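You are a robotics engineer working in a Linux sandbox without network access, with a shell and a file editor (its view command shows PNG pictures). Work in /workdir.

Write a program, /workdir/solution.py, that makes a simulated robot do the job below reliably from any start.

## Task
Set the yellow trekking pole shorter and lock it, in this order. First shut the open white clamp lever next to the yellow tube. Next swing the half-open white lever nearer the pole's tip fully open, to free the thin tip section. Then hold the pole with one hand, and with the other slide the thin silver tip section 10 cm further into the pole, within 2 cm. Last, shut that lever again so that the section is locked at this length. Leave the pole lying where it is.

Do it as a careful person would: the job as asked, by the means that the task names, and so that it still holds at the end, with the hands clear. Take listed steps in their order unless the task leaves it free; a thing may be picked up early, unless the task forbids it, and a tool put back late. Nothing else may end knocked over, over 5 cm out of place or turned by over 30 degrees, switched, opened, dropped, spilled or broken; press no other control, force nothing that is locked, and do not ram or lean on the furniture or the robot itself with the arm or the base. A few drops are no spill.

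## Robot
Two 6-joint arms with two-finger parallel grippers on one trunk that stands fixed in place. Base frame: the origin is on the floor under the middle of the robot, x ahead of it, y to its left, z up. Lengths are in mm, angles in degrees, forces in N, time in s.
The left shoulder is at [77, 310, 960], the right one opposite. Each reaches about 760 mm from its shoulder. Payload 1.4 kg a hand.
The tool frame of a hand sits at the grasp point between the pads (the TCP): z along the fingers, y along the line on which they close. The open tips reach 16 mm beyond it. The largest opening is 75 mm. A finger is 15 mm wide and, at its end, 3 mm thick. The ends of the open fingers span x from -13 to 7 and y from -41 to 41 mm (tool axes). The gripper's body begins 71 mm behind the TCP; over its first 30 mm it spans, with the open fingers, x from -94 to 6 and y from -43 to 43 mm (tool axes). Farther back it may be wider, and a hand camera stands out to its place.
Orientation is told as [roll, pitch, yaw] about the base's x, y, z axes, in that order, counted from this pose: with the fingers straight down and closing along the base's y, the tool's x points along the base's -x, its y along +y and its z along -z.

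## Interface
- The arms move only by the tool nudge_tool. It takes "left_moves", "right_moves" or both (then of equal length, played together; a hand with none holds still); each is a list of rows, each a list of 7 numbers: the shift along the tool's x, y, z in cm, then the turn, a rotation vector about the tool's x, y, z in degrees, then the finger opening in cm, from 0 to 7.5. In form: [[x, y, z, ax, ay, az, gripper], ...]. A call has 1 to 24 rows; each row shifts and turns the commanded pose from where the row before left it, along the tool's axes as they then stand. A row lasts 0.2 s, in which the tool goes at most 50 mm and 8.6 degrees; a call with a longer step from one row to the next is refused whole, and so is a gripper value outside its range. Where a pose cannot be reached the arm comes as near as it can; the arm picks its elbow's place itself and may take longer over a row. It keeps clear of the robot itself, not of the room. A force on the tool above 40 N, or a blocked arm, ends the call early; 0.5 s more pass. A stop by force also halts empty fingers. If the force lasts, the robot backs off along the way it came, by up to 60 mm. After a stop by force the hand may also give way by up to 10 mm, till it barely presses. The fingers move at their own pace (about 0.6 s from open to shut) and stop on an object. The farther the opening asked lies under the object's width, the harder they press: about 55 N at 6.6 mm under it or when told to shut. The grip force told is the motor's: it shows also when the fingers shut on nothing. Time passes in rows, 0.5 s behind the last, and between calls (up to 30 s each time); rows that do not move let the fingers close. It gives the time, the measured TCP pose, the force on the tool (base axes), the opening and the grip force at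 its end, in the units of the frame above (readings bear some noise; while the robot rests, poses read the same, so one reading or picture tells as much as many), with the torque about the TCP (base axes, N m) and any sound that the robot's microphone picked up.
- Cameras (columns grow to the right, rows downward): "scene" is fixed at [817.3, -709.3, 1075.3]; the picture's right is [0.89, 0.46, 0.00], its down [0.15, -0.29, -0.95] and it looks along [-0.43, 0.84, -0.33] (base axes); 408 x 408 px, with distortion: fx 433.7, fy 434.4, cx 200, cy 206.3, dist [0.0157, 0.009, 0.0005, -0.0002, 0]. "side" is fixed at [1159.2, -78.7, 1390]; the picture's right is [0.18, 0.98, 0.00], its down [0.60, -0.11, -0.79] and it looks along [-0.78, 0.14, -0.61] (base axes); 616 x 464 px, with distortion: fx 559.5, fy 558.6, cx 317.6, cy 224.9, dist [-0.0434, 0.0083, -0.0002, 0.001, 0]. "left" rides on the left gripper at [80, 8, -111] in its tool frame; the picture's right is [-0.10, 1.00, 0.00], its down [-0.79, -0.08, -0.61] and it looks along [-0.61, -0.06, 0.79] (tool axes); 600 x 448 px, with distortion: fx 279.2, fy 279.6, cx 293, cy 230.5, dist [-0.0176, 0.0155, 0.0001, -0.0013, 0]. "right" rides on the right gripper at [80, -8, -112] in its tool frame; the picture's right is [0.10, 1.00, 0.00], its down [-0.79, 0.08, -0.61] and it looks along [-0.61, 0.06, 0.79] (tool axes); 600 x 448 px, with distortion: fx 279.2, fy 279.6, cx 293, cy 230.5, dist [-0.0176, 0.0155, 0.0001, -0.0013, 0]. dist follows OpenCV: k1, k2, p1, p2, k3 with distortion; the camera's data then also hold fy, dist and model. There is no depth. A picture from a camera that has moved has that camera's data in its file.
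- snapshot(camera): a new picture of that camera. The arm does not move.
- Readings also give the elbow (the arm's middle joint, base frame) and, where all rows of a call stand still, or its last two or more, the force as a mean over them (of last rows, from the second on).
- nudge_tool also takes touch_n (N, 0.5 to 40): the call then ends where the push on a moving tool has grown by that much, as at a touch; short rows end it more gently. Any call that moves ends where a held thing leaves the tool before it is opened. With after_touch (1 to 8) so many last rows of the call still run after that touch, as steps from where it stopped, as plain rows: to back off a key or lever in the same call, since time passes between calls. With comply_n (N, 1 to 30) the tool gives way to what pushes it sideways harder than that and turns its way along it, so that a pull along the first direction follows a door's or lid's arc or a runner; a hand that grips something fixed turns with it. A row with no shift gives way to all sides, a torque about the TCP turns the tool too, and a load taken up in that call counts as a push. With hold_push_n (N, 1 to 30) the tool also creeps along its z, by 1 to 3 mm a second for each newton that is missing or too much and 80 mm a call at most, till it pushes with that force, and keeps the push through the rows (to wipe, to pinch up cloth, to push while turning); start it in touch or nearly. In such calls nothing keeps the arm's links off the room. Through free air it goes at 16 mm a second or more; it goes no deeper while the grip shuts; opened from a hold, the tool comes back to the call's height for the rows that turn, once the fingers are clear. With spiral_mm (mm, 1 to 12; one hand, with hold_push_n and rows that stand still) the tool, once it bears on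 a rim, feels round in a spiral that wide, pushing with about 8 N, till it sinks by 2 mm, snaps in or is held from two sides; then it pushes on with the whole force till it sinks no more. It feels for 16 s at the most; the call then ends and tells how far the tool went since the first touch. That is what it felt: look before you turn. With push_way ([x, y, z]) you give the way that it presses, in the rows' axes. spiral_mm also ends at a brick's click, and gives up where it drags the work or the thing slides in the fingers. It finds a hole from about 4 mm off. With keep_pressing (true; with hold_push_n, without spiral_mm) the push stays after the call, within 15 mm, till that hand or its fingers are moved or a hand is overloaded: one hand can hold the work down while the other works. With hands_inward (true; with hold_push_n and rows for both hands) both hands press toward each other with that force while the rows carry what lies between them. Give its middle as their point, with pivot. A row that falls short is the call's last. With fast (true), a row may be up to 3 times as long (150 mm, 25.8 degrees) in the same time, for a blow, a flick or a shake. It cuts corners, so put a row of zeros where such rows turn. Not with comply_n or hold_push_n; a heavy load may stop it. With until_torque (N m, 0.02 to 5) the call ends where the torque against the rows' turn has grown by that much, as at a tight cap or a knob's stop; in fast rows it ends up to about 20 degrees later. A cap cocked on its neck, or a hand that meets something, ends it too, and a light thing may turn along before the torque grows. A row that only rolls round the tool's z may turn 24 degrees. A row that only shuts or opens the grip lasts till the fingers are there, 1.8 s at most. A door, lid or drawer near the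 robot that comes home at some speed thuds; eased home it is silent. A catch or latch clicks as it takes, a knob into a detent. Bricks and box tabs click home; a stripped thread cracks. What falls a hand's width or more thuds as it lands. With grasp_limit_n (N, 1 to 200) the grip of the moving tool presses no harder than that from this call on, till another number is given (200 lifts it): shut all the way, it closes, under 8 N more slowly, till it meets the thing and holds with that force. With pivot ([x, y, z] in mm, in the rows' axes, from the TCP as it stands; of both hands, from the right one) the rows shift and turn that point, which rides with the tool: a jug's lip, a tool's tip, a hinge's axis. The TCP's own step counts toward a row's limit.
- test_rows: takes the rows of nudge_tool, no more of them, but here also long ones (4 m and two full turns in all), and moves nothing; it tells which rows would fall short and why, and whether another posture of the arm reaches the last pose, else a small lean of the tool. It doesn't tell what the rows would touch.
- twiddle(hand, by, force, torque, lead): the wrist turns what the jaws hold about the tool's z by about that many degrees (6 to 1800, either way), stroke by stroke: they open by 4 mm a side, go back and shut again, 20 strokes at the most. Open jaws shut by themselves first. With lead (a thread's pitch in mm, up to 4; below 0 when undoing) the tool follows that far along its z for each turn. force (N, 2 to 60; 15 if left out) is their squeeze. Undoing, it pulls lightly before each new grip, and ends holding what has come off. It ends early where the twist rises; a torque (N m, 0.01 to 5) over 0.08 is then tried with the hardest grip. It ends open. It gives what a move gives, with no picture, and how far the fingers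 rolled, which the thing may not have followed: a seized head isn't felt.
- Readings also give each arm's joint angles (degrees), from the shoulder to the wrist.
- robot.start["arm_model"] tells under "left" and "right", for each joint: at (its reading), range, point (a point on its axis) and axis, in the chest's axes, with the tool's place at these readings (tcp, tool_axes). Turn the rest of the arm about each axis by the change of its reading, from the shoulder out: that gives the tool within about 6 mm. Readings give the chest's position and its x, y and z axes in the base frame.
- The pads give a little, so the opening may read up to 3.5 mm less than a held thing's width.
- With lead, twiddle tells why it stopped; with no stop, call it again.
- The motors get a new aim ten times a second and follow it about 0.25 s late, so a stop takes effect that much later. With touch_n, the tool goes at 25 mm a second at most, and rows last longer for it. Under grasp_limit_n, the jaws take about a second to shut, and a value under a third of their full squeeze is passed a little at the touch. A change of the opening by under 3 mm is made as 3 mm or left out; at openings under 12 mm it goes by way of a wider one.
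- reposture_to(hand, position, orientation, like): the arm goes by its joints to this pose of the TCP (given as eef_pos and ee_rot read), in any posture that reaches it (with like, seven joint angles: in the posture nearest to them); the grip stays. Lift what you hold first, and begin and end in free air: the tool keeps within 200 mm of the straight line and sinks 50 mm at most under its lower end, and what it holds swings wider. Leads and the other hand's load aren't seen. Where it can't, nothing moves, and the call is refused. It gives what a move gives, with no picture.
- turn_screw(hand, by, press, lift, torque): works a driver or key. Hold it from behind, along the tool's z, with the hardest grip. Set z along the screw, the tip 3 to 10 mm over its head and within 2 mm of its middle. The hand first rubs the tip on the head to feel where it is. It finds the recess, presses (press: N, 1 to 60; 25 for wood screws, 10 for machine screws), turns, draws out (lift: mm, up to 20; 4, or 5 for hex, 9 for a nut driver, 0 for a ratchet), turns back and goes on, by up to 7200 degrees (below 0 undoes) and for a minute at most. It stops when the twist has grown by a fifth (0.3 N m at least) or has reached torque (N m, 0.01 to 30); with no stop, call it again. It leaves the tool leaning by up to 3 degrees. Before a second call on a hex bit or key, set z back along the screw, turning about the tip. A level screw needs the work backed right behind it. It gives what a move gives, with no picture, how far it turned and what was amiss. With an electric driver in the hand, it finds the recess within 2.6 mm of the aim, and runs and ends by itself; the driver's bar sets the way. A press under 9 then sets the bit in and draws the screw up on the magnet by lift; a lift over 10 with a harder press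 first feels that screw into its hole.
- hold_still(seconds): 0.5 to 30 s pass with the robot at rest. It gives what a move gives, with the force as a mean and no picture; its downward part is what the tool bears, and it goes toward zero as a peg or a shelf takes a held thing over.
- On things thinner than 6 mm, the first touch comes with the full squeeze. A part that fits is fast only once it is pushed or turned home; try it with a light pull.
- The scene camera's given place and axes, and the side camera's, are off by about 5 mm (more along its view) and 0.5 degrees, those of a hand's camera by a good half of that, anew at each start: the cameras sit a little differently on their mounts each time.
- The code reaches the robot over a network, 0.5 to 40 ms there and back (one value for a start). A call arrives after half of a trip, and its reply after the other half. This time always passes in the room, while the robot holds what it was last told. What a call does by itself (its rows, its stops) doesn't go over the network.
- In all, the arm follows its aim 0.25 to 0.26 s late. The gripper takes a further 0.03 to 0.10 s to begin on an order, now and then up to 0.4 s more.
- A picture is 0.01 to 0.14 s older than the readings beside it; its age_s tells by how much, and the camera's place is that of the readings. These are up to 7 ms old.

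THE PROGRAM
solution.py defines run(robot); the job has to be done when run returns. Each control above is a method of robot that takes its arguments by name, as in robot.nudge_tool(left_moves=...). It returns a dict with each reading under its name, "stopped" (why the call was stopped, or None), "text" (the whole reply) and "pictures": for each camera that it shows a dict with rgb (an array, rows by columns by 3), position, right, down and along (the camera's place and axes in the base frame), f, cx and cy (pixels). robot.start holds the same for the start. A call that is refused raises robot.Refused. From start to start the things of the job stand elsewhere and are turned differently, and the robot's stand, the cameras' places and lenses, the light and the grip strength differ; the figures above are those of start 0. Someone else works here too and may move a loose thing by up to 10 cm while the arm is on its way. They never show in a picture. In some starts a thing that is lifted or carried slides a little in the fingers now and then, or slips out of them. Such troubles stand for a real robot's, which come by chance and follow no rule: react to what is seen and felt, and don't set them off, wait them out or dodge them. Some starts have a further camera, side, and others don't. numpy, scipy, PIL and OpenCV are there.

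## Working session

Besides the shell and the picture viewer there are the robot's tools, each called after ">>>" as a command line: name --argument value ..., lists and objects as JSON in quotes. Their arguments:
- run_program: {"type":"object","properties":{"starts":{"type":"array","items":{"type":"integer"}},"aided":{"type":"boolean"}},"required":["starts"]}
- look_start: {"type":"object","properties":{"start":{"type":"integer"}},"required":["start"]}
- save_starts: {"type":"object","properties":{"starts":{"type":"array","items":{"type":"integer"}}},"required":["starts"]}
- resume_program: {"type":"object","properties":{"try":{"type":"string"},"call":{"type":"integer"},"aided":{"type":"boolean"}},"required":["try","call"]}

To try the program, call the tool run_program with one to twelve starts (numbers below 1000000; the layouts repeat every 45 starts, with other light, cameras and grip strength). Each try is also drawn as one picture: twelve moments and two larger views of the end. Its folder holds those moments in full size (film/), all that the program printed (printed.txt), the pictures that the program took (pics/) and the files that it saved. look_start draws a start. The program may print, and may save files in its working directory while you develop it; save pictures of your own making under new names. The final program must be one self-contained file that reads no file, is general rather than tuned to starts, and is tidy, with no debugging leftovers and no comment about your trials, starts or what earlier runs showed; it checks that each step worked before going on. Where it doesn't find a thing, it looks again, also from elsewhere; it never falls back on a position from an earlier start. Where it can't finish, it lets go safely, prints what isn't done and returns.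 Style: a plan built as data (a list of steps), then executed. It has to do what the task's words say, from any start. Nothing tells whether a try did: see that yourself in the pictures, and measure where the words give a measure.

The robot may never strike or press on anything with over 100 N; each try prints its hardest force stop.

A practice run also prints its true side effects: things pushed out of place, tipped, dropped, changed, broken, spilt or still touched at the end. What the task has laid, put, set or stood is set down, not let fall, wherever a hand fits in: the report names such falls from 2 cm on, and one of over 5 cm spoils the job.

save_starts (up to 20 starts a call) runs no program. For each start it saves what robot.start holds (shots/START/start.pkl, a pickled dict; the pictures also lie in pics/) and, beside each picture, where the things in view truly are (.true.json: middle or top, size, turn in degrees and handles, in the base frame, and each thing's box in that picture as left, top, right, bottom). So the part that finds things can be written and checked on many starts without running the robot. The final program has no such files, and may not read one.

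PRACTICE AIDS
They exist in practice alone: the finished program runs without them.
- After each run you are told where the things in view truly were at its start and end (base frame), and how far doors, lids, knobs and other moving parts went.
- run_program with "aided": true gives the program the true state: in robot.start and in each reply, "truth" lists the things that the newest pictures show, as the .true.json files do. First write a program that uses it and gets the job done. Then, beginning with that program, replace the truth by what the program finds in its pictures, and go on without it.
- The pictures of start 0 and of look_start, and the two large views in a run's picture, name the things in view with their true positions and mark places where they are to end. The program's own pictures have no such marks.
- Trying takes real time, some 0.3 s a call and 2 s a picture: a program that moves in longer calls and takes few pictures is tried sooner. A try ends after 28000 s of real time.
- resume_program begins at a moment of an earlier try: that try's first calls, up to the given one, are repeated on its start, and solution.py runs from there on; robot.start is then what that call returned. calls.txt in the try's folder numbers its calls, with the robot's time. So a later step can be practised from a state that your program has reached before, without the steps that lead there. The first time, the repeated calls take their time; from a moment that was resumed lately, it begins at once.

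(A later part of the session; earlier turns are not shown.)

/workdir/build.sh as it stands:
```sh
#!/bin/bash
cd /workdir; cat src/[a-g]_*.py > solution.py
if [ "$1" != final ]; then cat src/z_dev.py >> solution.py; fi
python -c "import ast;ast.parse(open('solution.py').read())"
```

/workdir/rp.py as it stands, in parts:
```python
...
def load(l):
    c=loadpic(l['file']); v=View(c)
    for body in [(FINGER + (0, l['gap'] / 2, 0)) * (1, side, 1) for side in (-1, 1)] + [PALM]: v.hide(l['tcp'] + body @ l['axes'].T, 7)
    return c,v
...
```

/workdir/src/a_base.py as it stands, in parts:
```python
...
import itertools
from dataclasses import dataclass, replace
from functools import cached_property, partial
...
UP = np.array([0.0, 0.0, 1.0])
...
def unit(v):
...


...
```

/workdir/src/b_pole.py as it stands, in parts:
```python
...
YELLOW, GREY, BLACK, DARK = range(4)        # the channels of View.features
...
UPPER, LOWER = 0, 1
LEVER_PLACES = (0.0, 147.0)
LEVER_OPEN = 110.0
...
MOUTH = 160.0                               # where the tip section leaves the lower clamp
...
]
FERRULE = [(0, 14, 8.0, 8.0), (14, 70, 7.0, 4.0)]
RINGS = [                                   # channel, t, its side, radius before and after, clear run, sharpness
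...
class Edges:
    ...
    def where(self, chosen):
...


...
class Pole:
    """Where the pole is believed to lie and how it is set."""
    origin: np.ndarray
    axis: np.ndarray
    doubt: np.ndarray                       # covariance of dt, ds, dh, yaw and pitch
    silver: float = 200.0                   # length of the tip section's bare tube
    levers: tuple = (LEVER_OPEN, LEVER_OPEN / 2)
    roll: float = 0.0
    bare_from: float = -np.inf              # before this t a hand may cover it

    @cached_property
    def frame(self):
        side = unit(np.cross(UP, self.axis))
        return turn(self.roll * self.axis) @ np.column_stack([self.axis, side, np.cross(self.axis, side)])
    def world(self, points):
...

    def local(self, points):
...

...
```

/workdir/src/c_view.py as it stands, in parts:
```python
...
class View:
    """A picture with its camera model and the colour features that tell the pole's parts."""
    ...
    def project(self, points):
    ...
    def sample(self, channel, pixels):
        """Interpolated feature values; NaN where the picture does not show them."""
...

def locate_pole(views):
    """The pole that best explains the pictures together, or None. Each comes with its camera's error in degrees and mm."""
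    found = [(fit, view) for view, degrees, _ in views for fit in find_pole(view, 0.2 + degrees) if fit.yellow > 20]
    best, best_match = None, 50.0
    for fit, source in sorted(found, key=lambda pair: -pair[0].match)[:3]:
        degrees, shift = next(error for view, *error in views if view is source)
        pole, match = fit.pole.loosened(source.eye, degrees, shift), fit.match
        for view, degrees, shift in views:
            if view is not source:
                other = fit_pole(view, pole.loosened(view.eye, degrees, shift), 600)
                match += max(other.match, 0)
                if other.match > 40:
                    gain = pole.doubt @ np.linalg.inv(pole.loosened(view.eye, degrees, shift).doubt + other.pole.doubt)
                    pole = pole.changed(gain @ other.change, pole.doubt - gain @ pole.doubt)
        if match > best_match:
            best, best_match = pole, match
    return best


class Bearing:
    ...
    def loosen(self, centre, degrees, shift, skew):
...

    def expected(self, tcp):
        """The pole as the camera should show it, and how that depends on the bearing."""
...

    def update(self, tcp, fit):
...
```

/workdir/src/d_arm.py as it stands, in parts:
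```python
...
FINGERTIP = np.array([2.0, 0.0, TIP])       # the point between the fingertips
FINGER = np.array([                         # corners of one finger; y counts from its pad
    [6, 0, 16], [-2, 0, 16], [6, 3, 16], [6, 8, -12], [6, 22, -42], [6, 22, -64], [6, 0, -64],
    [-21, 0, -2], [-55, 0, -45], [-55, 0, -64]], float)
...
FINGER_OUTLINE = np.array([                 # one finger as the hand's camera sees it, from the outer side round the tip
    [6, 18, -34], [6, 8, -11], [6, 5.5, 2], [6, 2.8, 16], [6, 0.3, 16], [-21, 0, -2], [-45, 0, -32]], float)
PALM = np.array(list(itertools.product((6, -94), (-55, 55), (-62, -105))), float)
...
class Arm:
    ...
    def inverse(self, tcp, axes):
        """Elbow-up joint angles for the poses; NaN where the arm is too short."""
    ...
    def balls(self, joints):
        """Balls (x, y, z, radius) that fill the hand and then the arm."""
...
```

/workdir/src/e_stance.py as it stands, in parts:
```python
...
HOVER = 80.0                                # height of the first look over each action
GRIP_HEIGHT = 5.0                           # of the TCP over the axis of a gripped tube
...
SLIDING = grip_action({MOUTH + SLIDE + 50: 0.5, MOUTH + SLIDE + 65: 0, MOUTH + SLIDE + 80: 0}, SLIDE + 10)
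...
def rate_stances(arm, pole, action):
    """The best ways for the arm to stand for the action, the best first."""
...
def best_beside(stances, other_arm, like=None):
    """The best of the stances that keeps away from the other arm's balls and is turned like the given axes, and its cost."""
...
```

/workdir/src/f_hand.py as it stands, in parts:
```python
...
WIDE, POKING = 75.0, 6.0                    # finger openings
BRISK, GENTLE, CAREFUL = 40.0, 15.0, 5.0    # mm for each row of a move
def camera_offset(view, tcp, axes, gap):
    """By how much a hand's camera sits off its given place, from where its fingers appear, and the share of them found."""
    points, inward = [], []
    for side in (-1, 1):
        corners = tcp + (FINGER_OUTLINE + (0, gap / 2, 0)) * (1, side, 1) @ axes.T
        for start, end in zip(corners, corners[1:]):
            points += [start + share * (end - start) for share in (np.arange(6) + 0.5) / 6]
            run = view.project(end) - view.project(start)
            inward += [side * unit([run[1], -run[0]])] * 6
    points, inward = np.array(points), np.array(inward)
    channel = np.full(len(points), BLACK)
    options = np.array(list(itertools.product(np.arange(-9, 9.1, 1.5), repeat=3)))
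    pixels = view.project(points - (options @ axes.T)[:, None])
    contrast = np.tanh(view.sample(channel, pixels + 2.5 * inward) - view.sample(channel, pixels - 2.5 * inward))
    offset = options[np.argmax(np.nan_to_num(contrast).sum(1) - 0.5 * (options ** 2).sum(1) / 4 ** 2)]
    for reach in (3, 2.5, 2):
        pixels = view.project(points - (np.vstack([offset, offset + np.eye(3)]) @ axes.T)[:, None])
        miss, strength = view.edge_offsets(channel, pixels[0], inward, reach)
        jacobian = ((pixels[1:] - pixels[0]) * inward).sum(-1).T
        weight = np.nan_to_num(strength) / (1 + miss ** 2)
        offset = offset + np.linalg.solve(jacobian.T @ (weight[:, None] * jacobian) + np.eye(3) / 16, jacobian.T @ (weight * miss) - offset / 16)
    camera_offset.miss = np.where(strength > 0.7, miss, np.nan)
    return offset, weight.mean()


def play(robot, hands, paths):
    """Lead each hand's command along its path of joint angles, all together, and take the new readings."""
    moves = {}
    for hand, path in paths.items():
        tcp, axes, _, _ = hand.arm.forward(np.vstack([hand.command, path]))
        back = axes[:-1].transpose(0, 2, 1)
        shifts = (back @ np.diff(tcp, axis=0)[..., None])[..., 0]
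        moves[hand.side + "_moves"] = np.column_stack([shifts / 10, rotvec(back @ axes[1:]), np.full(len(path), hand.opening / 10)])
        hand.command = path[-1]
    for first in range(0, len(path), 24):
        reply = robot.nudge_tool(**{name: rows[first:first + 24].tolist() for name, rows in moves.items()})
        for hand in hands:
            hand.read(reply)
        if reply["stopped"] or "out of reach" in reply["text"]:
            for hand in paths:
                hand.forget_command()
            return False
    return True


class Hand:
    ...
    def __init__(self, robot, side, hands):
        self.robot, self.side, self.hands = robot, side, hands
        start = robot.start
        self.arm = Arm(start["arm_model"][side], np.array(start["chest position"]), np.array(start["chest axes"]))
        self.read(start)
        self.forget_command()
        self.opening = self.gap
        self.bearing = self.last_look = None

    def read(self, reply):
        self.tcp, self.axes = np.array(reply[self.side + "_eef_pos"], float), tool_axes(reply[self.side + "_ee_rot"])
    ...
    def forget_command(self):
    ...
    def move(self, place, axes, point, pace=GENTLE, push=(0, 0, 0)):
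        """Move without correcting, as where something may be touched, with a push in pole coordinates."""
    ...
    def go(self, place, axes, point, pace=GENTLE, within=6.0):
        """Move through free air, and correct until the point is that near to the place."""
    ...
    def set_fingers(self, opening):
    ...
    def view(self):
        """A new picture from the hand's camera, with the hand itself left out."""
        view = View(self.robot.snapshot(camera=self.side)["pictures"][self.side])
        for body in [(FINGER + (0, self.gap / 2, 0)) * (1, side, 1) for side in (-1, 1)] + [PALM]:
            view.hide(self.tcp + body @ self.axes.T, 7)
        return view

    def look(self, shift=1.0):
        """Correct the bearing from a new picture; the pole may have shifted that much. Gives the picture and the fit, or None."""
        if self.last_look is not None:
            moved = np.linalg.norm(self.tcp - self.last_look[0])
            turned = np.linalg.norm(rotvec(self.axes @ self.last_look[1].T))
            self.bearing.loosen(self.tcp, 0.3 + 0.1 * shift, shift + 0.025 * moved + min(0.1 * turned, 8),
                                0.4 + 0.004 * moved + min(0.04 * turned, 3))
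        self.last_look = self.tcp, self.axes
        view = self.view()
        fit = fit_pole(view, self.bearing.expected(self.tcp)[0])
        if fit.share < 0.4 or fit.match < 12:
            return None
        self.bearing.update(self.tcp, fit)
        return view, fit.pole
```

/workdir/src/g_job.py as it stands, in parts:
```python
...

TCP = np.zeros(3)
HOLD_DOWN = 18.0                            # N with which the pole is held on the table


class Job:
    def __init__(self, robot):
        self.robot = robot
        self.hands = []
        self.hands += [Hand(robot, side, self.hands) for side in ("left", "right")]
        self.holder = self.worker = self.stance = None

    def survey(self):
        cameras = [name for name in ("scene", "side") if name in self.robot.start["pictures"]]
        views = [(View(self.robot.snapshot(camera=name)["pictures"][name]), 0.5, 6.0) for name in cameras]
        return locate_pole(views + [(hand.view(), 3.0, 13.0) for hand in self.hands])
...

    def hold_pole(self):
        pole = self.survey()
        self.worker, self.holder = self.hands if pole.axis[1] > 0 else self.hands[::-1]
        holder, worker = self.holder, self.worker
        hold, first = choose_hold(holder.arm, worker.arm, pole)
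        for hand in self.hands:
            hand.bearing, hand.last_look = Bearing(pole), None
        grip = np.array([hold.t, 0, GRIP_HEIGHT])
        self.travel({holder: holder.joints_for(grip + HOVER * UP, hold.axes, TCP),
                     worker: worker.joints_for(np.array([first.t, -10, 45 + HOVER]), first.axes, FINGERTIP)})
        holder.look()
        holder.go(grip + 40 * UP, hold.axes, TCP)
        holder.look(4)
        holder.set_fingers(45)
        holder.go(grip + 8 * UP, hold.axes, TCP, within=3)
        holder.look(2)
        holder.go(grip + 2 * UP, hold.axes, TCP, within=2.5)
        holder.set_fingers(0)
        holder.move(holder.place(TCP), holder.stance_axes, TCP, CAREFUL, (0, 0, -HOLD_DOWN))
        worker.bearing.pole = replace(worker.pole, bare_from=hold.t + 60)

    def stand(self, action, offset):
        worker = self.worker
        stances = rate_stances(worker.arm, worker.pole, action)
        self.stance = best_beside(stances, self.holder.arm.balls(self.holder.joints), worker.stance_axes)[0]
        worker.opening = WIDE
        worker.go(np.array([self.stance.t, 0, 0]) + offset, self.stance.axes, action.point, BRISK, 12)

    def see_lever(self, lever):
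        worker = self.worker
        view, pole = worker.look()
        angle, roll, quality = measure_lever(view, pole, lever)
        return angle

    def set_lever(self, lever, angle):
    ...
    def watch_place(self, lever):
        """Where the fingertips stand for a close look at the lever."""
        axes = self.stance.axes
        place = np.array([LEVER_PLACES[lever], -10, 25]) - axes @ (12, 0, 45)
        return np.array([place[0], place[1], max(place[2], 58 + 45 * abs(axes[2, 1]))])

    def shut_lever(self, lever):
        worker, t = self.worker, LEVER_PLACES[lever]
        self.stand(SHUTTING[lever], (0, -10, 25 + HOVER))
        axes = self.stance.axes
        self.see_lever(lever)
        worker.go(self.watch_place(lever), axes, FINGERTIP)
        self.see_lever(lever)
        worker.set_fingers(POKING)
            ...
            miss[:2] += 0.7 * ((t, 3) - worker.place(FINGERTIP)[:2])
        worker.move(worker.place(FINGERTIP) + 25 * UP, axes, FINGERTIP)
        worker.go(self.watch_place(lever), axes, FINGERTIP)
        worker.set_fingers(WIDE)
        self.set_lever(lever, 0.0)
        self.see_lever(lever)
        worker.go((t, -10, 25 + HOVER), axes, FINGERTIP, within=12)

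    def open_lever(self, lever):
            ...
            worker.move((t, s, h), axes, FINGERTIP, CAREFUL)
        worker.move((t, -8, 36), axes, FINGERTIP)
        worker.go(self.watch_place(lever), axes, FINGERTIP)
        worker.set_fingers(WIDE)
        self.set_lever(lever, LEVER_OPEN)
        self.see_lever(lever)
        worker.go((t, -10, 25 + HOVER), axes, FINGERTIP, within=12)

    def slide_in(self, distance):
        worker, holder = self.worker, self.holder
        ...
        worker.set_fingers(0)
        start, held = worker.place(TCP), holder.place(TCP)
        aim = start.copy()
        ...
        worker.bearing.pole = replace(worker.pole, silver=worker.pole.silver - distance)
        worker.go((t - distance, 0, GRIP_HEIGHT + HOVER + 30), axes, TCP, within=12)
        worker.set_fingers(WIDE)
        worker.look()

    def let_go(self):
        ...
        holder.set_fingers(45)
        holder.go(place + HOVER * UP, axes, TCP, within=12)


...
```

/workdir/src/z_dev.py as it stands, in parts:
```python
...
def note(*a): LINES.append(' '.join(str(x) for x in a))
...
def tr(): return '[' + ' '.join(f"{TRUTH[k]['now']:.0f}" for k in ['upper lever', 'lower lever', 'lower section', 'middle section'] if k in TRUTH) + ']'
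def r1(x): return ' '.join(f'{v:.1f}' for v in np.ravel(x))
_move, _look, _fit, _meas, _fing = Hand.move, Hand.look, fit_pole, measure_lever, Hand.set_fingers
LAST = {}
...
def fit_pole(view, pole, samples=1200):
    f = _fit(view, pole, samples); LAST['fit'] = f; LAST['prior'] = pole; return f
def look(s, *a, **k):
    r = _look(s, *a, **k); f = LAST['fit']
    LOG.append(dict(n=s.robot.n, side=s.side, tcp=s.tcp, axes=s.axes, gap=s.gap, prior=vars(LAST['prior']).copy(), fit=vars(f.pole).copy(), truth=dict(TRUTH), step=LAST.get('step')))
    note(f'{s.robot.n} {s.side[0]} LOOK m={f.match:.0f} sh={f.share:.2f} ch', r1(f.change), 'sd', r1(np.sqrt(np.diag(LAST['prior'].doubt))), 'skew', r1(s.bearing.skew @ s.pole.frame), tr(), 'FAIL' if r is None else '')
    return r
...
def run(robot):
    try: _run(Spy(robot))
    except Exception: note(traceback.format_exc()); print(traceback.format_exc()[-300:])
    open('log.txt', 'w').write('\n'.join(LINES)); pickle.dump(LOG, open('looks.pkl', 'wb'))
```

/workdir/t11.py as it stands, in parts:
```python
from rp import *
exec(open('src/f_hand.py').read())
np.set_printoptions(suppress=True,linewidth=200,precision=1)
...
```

View /workdir/v/m1.png

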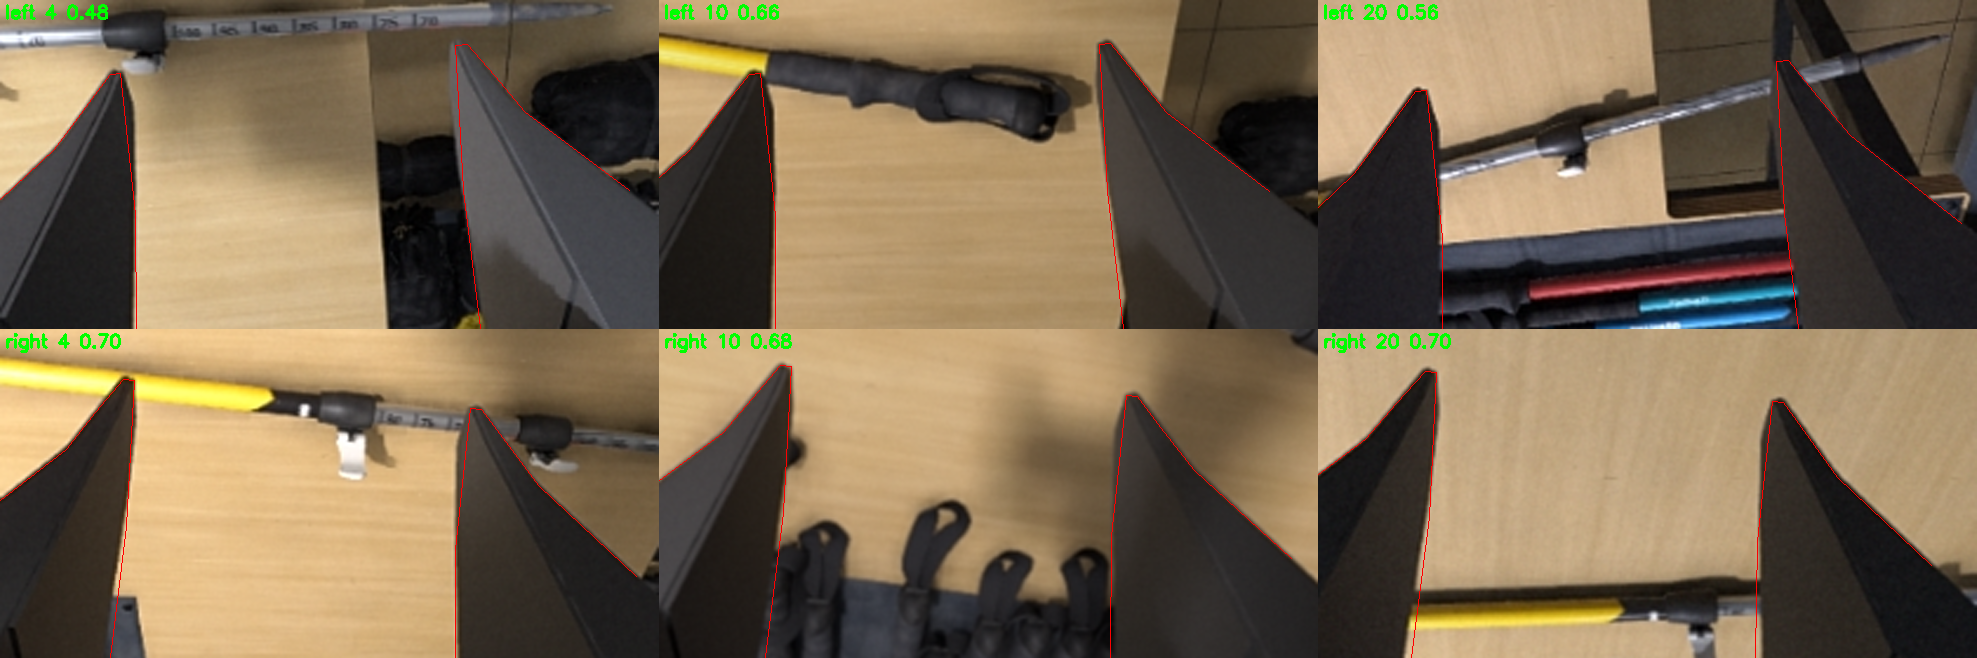

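```bash
cd /workdir && grep '!!' runs/012_start10/log.txt | head -1 | cut -c1-400; python - <<'EOF'
s=open('src/d_arm.py').read()
s=s.replace("[6, 18, -34], [6, 8, -11], [6, 5.5, 2], [6, 2.8, 16], [6, 0.3, 16], [-21, 0, -2], [-45, 0, -32]]","[6, 17.7, -34], [6, 8, -11], [6, 5.4, 2], [6, 3, 16], [6, -0.6, 16], [-16, 0, -2], [-36, 0, -32]]")
open('src/d_arm.py','w').write(s)
s=open('src/b_pole.py').read()
s=s.replace("silver: float = 200.0 ","silver: float = 205.0 ").replace("FERRULE = [(0, 14, 8.0, 8.0), (14, 70, 7.0, 4.0)]","FERRULE = [(0, 14, 8.0, 8.0), (14, 70, 6.5, 4.0)]")
open('src/b_pole.py','w').write(s)
s=open('src/c_view.py').read()
s=s.replace('''def locate_pole(''','''def measure_silver(view, pole):
    """The length of the bare tip tube, by where the darker ferrule and its point best fit, and how clearly they do."""
    lengths = np.arange(20.0, 340.0)
    front = unit(pole.local(view.eye) * (0, 1, 1))
    across = np.cross(np.eye(3)[0], front)

    def mean(channel, steps, offsets):
        points = (MOUTH + lengths[:, None, None, None] + np.array(steps)[:, None, None]) * np.eye(3)[0] + np.array(offsets)
        return view.sample(channel, view.project(pole.world(points))).mean((1, 2))

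    face, middle = [u * across + 6.5 * front for u in (-3, -1.5, 0, 1.5, 3)], [0 * across]
    ring = sum(np.tanh(2 * (mean(DARK, steps, face) - mean(DARK, -steps, face))) for steps in (np.arange(1, 4), np.arange(2, 12), np.arange(4, 30)))
    point = np.tanh(mean(GREY, range(55, 68), middle) - mean(GREY, range(84, 97), middle))
    score = np.nan_to_num(ring) / 3 + np.nan_to_num(point)
    best = np.argmax(score)
    return lengths[best], score[best] - score[np.abs(lengths - lengths[best]) > 15].max()


def locate_pole(''')
open('src/c_view.py','w').write(s)

s=open('src/f_hand.py').read()
s=s.replace("    camera_offset.miss = np.where(strength > 0.7, miss, np.nan)\n","")
s=s.replace("""            for hand in paths:
                hand.forget_command()""","""            for hand in hands if reply["stopped"] else paths:
                hand.forget_command()""")
s=s.replace("        self.bearing = self.last_look = None\n","        self.bearing = self.last_look = None\n        self.camera_offset, self.offset_quality = np.zeros(3), 0.3\n")
s=s.replace("""        for body in [(FINGER""","""        offset, quality = camera_offset(view, self.tcp, self.axes, self.gap)
        if quality > self.offset_quality:
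            self.camera_offset, self.offset_quality = offset, quality
        view.eye = view.eye + self.axes @ self.camera_offset
        for body in [(FINGER""").replace("@ self.axes.T, 7)","@ self.axes.T, 4)")
a=s.index("        view = self.view()\n        fit =")
s=s[:a]+'''        view = self.view()
        loose = copy(self.bearing)
        loose.loosen(self.tcp, 4.0, 20.0, 0.5)
        fit, loose_fit = (fit_pole(view, bearing.expected(self.tcp)[0]) for bearing in (self.bearing, loose))
        if loose_fit.match > 1.2 * fit.match + 5:
            self.bearing, fit = loose, loose_fit
        if fit.share < 0.4 or fit.match < 12:
            return None
        self.bearing.update(self.tcp, fit)
        return view, fit.pole

'''
open('src/f_hand.py','w').write(s)
s=open('src/a_base.py').read()
s=s.replace("from dataclasses","from copy import copy\nfrom dataclasses")
open('src/a_base.py','w').write(s)

s=open('src/g_job.py').read()
a=s.index("        holder.look()\n"); b=s.index("        holder.move(holder.place(TCP)")
s=s[:a]+"        self.grip(holder, hold.t, hold.axes, 18.0)\n"+s[b:]
s=s.replace('''    def hold_pole(self):''','''    def grip(self, hand, t, axes, width):
        """From above it, take a tube of this width, with the fingertips just clear of the table."""
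        place, opening = np.array([t, 0, 0]), width + 24
        hand.look(4)
        hand.go(place, axes, depth(55))
        hand.look(4)
        hand.set_fingers(opening)
        hand.go(place, axes, depth(24), within=3)
        hand.look(2)
        hand.go(place, axes, depth(20), within=2.5)
        hand.move(place, axes, depth(-4), CAREFUL)
        reached = (place - hand.place(TCP)) @ axes[:, 2]
        note("   TOUCH", r1(reached), r1(axes[:, 2]), r1(hand.camera_offset), r1(hand.offset_quality))
        hand.go(place, axes, depth(reached + max(2.0, GRIP_HEIGHT - opening / 2 * abs(axes[2, 1]))), CAREFUL, 2.5)
        hand.set_fingers(0)

    def hold_pole(self):''')
s=s.replace("TCP = np.zeros(3)\n","TCP = np.zeros(3)\n").replace("\n\nclass Job:",'''

def depth(z):
    """The point of the tool that lies this far beyond the TCP."""
    return np.array([0.0, 0.0, z])


class Job:''')
s=s.replace('''    def see_lever(self, lever):
        worker = self.worker
        view, pole = worker.look()
''','''    def see_lever(self, lever, shift=1.0):
        worker = self.worker
        view, pole = worker.look(shift)
''')
s=s.replace("""        place = np.array([LEVER_PLACES[lever], -10, 25]) - axes @ (12, 0, 45)
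""","""        aside = 60 * abs(axes[0, 1]) * (1 if lever == UPPER else -1)
        place = np.array([LEVER_PLACES[lever] + aside * axes[0, 1] ** 2, -10, 25]) - axes @ (12, 0, 45)
""")
s=s.replace("self.set_lever(lever, 0.0)\n        self.see_lever(lever)","self.set_lever(lever, 0.0)\n        self.see_lever(lever, 4)").replace("self.set_lever(lever, LEVER_OPEN)\n        self.see_lever(lever)","self.set_lever(lever, LEVER_OPEN)\n        self.see_lever(lever, 4)")
s=s.replace("""        worker.move(worker.place(FINGERTIP) + 25 * UP, axes, FINGERTIP)""","""        note("   PRESS", r1(worker.place(FINGERTIP) - (t, 0, 0)), r1(axes[:, 0]), r1(worker.camera_offset))
        worker.move(worker.place(FINGERTIP) + 25 * UP, axes, FINGERTIP)""")
s=s.replace("""        worker.move((t, -8, 36), axes, FINGERTIP)
""","""        note("   OPEN", r1(worker.place(FINGERTIP) - (t, 0, 0)), r1(axes[:, 0]), r1(worker.camera_offset))
        worker.move((t, -4, 36), axes, FINGERTIP)
        worker.move((t, 0, 60), axes, FINGERTIP)
""")
a=s.index("    def slide_in"); b=s.index("        start, held =")
s=s[:a]+'''    def gauge_place(self):
        """Where the TCP stands for the camera to see the most of the tip section, from its clamp to its point."""
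        worker, axes = self.worker, self.stance.axes
        places = np.array([(t, 0, h) for t in range(100, 420, 10) for h in range(90, 200, 15)], float)
        joints = worker.arm.inverse(worker.pole.world(places), worker.pole.frame @ axes)
        reachable = ((joints > worker.arm.limits[:, 0] + 8) & (joints < worker.arm.limits[:, 1] - 8)).all(1) & (joints[:, 2] > 30)
        wanted = np.arange(MOUTH - 45, MOUTH + worker.pole.silver + 100, 5)[:, None] * np.eye(3)[0]
        sight = (wanted - places[:, None]) @ axes - CAMERA
        angle = np.degrees(np.arctan2(-sight[..., 0], sight[..., 2]))
        seen = ((angle > 2) & (angle < 54)) @ np.where(wanted[:, 0] < MOUTH + worker.pole.silver + 35, 1.0, 0.3)
        return places[np.argmax(np.where(reachable, seen - places[:, 2] / 40, -np.inf))]

    def gauge(self, place):
        worker = self.worker
        worker.opening = WIDE
        worker.go(place, self.stance.axes, TCP, BRISK, 12)
        view, pole = worker.look(4)
        silver, quality = measure_silver(view, pole)
        note("   SILVER", silver, r1(10 * quality), tr())
        return silver

    def slide_in(self, distance):
        worker, holder = self.worker, self.holder
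        self.choose(SLIDING)
        axes, t = self.stance.axes, self.stance.t
        lookout = self.gauge_place()
        self.gauge(lookout)
        worker.go((t, 0, GRIP_HEIGHT + HOVER), axes, TCP, BRISK)
        self.grip(worker, t, axes, 14.0)
'''+s[b:]
s=s.replace("""        worker.go((t - distance, 0, GRIP_HEIGHT + HOVER + 30), axes, TCP, within=12)
        worker.set_fingers(WIDE)
        worker.look()
""","""        worker.go(worker.place(TCP), axes, depth(HOVER), within=12)
        self.gauge(lookout)
""")
s=s.replace('''    def stand(self, action, offset):
        worker = self.worker
        stances = rate_stances(worker.arm, worker.pole, action)
        self.stance = best_beside(stances, self.holder.arm.balls(self.holder.joints), worker.stance_axes)[0]
''','''    def choose(self, action):
        worker = self.worker
        stances = rate_stances(worker.arm, worker.pole, action)
        self.stance = best_beside(stances, self.holder.arm.balls(self.holder.joints), worker.stance_axes)[0]

    def stand(self, action, offset):
        worker = self.worker
        self.choose(action)
''')
s=s.replace("holder.go(place + HOVER * UP, axes, TCP, within=12)","holder.go(place, axes, depth(HOVER), within=12)")
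open('src/g_job.py','w').write(s)
s=open('src/d_arm.py').read()
s=s.replace("PALM =","CAMERA = np.array([80.0, 0.0, -111.0])\nPALM =")
open('src/d_arm.py','w').write(s)
s=open('src/z_dev.py').read()
s=s.replace("f = _fit(view, pole, samples); LAST['fit'] = f; LAST['prior'] = pole; return f","f = _fit(view, pole, samples); LAST['fits'] = LAST.get('fits', [])[-1:] + [(f, pole)]; return f")
s=s.replace("r = _look(s, *a, **k); f = LAST['fit']","r = _look(s, *a, **k); loose = r is not None and LAST['fits'][1][0].pole is r[1]; f, LAST['prior'] = LAST['fits'][int(loose)]")
s=s.replace("gap=s.gap,","gap=s.gap, offset=s.camera_offset,").replace("'FAIL' if r is None else '')","'FAIL' if r is None else 'LOOSE' if loose else '')")
s=s.replace("print(traceback.format_exc()[-300:])","print(traceback.format_exc()[-120:])")
open('src/z_dev.py','w').write(s)
s=open('rp.py').read()
s=s.replace("v=View(c)\n","v=View(c); v.eye=v.eye+l['axes']@l.get('offset',np.zeros(3))\n").replace("l['axes'].T, 7)","l['axes'].T, 4)")
open('rp.py','w').write(s)
EOF
./build.sh; cat > key.sh <<'EOF'
#!/bin/bash
for d in /workdir/runs/$1_*; do echo "# $(basename $d)"; grep -E "TOUCH|PRESS|OPEN|SILVER|FAIL|LOOSE|!!|Error|Failure${2:+|$2}" $d/log.txt | cut -c1-130; done
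EOF
chmod +x key.sh
```

```text
  !! 58 stopped in row 2 (right hand): the force on the tool passed its limit at 40 N (the readings are from after the stop); the commanded pose is now the measured one clock: 80.0 left_eef_pos: [435.1, 229.4, 720.7] left_ee_rot: [3.9, 0.0, 75.2] left_force: [-0.3, 0.3, 2.5] left_wrist_torque: [-0.17, 0.03, 0.06] left_finger_gap: 17.6 left_grip_force: 51.2 left_joint angles: [4.4, 49.0, 0.0, 97.9,
```

>>> run_program --starts '[1,3,4,26]' --aided true

```text
start 1: the program ran to its end; ended at 132 s after 94 calls; force stops 0; side effects: pole is still touched; picture: runs/013_start1/film.png
truly, at the start (base frame, mm): pole eight upper lever middle [670.0, -15.0, 742.0], turned to 110.0 degrees (shut 0.0, open 110.0); pole eight lower lever middle [670.0, 132.0, 742.0], turned to 60.0 degrees (shut 0.0, open 110.0); number eight trekking pole middle [642.0, -243.0, 729.0], turned 87.0 degrees; pole eight lower section middle [659.0, 171.0, 721.0], slid to 200.0 (shut 0.0, open 330.0); pole eight middle section middle [649.0, -45.0, 722.0], slid to 100.0 (shut 0.0, open 340.0); wrist strap middle [630.0, -452.0, 727.0]
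truly, at the end (base frame, mm): pole eight upper lever middle [665.0, -23.0, 739.0], turned to 18.6 degrees (shut 0.0, open 110.0); pole eight lower lever middle [686.0, 123.0, 743.0], turned to 110.0 degrees (shut 0.0, open 110.0); number eight trekking pole middle [645.0, -251.0, 730.0], turned 86.0 degrees; pole eight lower section middle [664.0, 88.0, 722.0], slid to 124.9 (shut 0.0, open 330.0); pole one upper lever middle [773.0, 414.0, 739.0], turned to -0.0 degrees (shut 0.0, open 110.0); pole one lower section middle [768.0, 325.0, 726.0], slid to -0.0 (shut 0.0, open 330.0); pole one middle section middle [769.0, 309.0, 726.0], slid to 27.0 (shut 0.0, open 340.0); pole two upper lever middle [812.0, 420.0, 739.0], turned to -0.0 degrees (shut 0.0, open 110.0); pole two lower section middle [808.0, 308.0, 726.0], slid to 0.0 (shut 0.0, open 330.0); tool drawer middle [588.0, -338.0, 593.0], slid to 0.0 (shut 0.0, open 300.0); pole two middle section middle [809.0, 292.0, 726.0], slid to 0.0 (shut 0.0, open 340.0); pole one lower lever middle [771.0, 486.0, 738.0], turned to -0.0 degrees (shut 0.0, open 110.0); pole two lower lever middle [811.0, 470.0, 738.0], turned to -0.0 degrees (shut 0.0, open 110.0); pole three upper lever middle [851.0, 417.0, 739.0], turned to -0.0 degrees (shut 0.0, open 110.0); pole three lower section middle [846.0, 303.0, 726.0], slid to -0.0 (shut 0.0, open 330.0); pole eight middle section middle [656.0, -53.0, 722.0], slid to 100.1 (shut 0.0, open 340.0)
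truly, parts that move: pole eight upper lever turns from 0 (shut) to 110 (open) degrees: 110 at the start, 18.6 to 110 on the way, 18.6 at the end; pole eight lower lever turns from 0 (shut) to 110 (open) degrees: 60 at the start, 59.9 to 110 on the way, 110 at the end; pole eight lower section slides from 0 (shut) to 330 (open) mm: 200 at the start, 124.9 to 200 on the way, 124.9 at the end; pole eight middle section slides from 0 (shut) to 340 (open) mm: 100 at the start, 100 to 100.1 on the way, 100.1 at the end; tool drawer slides from 0 (shut) to 300 (open) mm: 0 at the start, 0 to 0 on the way, 0 at the end; pole eight upper thumb nut turns from 0 (shut) to 540 (open) degrees: 360 at the start, 360 to 360 on the way, 360 at the end; pole one middle section slides from 0 (shut) to 340 (open) mm: 27 at the start, 27 to 27 on the way, 27 at the end; pole two middle section slides from 0 (shut) to 340 (open) mm: 0 at the start, 0 to 0 on the way, 0 at the end
line 979, in gauge
    view, pole = worker.look(4)
    ^^^^^^^^^^
TypeError: cannot unpack non-iterable NoneType object

start 3: the program ran to its end; ended at 147 s after 94 calls; force stops 0; side effects: none; picture: runs/013_start3/film.png
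truly, at the start (base frame, mm): pole eight upper lever middle [495.0, -137.0, 737.0], turned to 110.0 degrees (shut 0.0, open 110.0); pole eight lower lever middle [472.0, 8.0, 734.0], turned to 60.0 degrees (shut 0.0, open 110.0); number eight trekking pole middle [502.0, -367.0, 726.0], turned 96.0 degrees; pole eight lower section middle [455.0, 44.0, 713.0], slid to 200.0 (shut 0.0, open 330.0); pole eight middle section middle [479.0, -170.0, 717.0], slid to 100.0 (shut 0.0, open 340.0); wrist strap middle [371.0, -543.0, 715.0]; tool drawer middle [562.0, -312.0, 593.0], slid to 0.0 (shut 0.0, open 300.0)
truly, at the end (base frame, mm): pole eight upper lever middle [476.0, -139.0, 735.0], turned to 38.9 degrees (shut 0.0, open 110.0); pole eight lower lever middle [452.0, 6.0, 727.0], turned to -0.0 degrees (shut 0.0, open 110.0); number eight trekking pole middle [502.0, -366.0, 726.0], turned 98.0 degrees; pole eight lower section middle [452.0, -52.0, 715.0], slid to 104.8 (shut 0.0, open 330.0); pole eight upper thumb nut middle [482.0, -139.0, 706.0], turned to 360.0 degrees (shut 0.0, open 540.0); pole eight middle section middle [470.0, -171.0, 717.0], slid to 100.0 (shut 0.0, open 340.0); wrist strap middle [534.0, -573.0, 727.0]; tool drawer middle [562.0, -312.0, 593.0], slid to 0.0 (shut 0.0, open 300.0); wrist strap middle [371.0, -543.0, 715.0]; wrist strap middle [288.0, -564.0, 716.0]; wrist strap middle [332.0, -631.0, 730.0]; wrist strap middle [214.0, -576.0, 716.0]; wrist strap middle [254.0, -636.0, 730.0]; wrist strap middle [145.0, -537.0, 715.0]
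truly, parts that move: pole eight upper lever turns from 0 (shut) to 110 (open) degrees: 110 at the start, 38.9 to 110 on the way, 38.9 at the end; pole eight lower lever turns from 0 (shut) to 110 (open) degrees: 60 at the start, -0 to 110 on the way, -0 at the end; pole eight lower section slides from 0 (shut) to 330 (open) mm: 200 at the start, 104.8 to 200 on the way, 104.8 at the end; pole eight middle section slides from 0 (shut) to 340 (open) mm: 100 at the start, 100 to 100 on the way, 100 at the end; tool drawer slides from 0 (shut) to 300 (open) mm: 0 at the start, 0 to 0 on the way, 0 at the end; pole eight upper thumb nut turns from 0 (shut) to 540 (open) degrees: 360 at the start, 360 to 360 on the way, 360 at the end; pole eight lower thumb nut turns from 0 (shut) to 540 (open) degrees: 360 at the start, 360 to 360 on the way, 360 at the end

start 4: the program ran to its end; ended at 139 s after 93 calls; force stops 0; side effects: none; picture: runs/013_start4/film.png
truly, at the start (base frame, mm): pole eight upper lever middle [451.0, -39.0, 742.0], turned to 110.0 degrees (shut 0.0, open 110.0); pole eight lower lever middle [457.0, 108.0, 742.0], turned to 60.0 degrees (shut 0.0, open 110.0); number eight trekking pole middle [414.0, -265.0, 729.0], turned 85.0 degrees; pole eight lower section middle [447.0, 148.0, 721.0], slid to 200.0 (shut 0.0, open 330.0); pole eight middle section middle [429.0, -67.0, 722.0], slid to 100.0 (shut 0.0, open 340.0); tool drawer middle [362.0, -88.0, 593.0], slid to 0.0 (shut 0.0, open 300.0)
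truly, at the end (base frame, mm): pole eight upper lever middle [439.0, -38.0, 735.0], turned to -0.0 degrees (shut 0.0, open 110.0); pole eight lower lever middle [452.0, 109.0, 734.0], turned to -0.0 degrees (shut 0.0, open 110.0); number eight trekking pole middle [413.0, -265.0, 729.0], turned 85.0 degrees; pole eight lower section middle [438.0, 51.0, 721.0], slid to 103.6 (shut 0.0, open 330.0); pole eight upper thumb nut middle [447.0, -39.0, 712.0], turned to 360.0 degrees (shut 0.0, open 540.0); wrist strap middle [593.0, -279.0, 715.0]; pole eight middle section middle [428.0, -68.0, 722.0], slid to 100.1 (shut 0.0, open 340.0); wrist strap middle [392.0, -473.0, 727.0]; wrist strap middle [614.0, -362.0, 716.0]; wrist strap middle [681.0, -318.0, 730.0]; wrist strap middle [626.0, -436.0, 716.0]; wrist strap middle [587.0, -504.0, 715.0]; wrist strap middle [686.0, -395.0, 730.0]; wrist strap middle [532.0, -660.0, 724.0]; number one trekking pole middle [884.0, -275.0, 732.0], turned 2.0 degrees
truly, parts that move: pole eight upper lever turns from 0 (shut) to 110 (open) degrees: 110 at the start, -0 to 110 on the way, -0 at the end; pole eight lower lever turns from 0 (shut) to 110 (open) degrees: 60 at the start, -0 to 110 on the way, -0 at the end; pole eight lower section slides from 0 (shut) to 330 (open) mm: 200 at the start, 103.6 to 200 on the way, 103.6 at the end; pole eight middle section slides from 0 (shut) to 340 (open) mm: 100 at the start, 100 to 100.1 on the way, 100.1 at the end; tool drawer slides from 0 (shut) to 300 (open) mm: 0 at the start, 0 to 0 on the way, 0 at the end; pole eight upper thumb nut turns from 0 (shut) to 540 (open) degrees: 360 at the start, 360 to 360 on the way, 360 at the end

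start 26: the program ran to its end; ended at 0 s after 4 calls; force stops 0; side effects: none; picture: runs/013_start26/film.png
truly, at the start (base frame, mm): pole eight upper lever middle [209.0, 263.0, 742.0], turned to 110.0 degrees (shut 0.0, open 110.0); pole eight lower lever middle [263.0, 127.0, 742.0], turned to 60.0 degrees (shut 0.0, open 110.0); number eight trekking pole middle [151.0, 485.0, 729.0], turned -71.0 degrees; pole eight lower section middle [288.0, 95.0, 721.0], slid to 200.0 (shut 0.0, open 330.0); pole eight middle section middle [218.0, 299.0, 722.0], slid to 100.0 (shut 0.0, open 340.0); pole eight upper thumb nut middle [212.0, 265.0, 712.0], turned to 360.0 degrees (shut 0.0, open 540.0); wrist strap middle [439.0, 469.0, 715.0]; wrist strap middle [513.0, 426.0, 716.0]; wrist strap middle [529.0, 505.0, 730.0]; wrist strap middle [574.0, 382.0, 716.0]; wrist strap middle [588.0, 453.0, 730.0]; wrist strap middle [595.0, 306.0, 715.0]; spares drawer middle [521.0, 62.0, 593.0], slid to 0.0 (shut 0.0, open 300.0)
truly, at the end (base frame, mm): pole eight upper lever middle [209.0, 263.0, 742.0], turned to 110.0 degrees (shut 0.0, open 110.0); pole eight lower lever middle [263.0, 127.0, 742.0], turned to 60.0 degrees (shut 0.0, open 110.0); number eight trekking pole middle [151.0, 485.0, 729.0], turned -71.0 degrees; pole eight lower section middle [288.0, 95.0, 721.0], slid to 200.0 (shut 0.0, open 330.0); pole eight middle section middle [218.0, 299.0, 722.0], slid to 100.0 (shut 0.0, open 340.0); pole eight upper thumb nut middle [212.0, 265.0, 712.0], turned to 360.0 degrees (shut 0.0, open 540.0); wrist strap middle [439.0, 469.0, 715.0]; wrist strap middle [513.0, 426.0, 716.0]; wrist strap middle [529.0, 505.0, 730.0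]; wrist strap middle [574.0, 382.0, 716.0]; wrist strap middle [588.0, 453.0, 730.0]; wrist strap middle [595.0, 306.0, 715.0]; spares drawer middle [521.0, 62.0, 593.0], slid to 0.0 (shut 0.0, open 300.0)
truly, parts that move: pole eight upper lever turns from 0 (shut) to 110 (open) degrees: 110 at the start, 110 to 110 on the way, 110 at the end; pole eight lower lever turns from 0 (shut) to 110 (open) degrees: 60 at the start, 60 to 60 on the way, 60 at the end; pole eight lower section slides from 0 (shut) to 330 (open) mm: 200 at the start, 200 to 200 on the way, 200 at the end; pole eight middle section slides from 0 (shut) to 340 (open) mm: 100 at the start, 100 to 100 on the way, 100 at the end; pole eight upper thumb nut turns from 0 (shut) to 540 (open) degrees: 360 at the start, 360 to 360 on the way, 360 at the end; spares drawer slides from 0 (shut) to 300 (open) mm: 0 at the start, 0 to 0 on the way, 0 at the end
55, in joints_for
    raise Failure(f"the {self.side} arm is too short")
<run_path>.Failure: the right arm is too short
```

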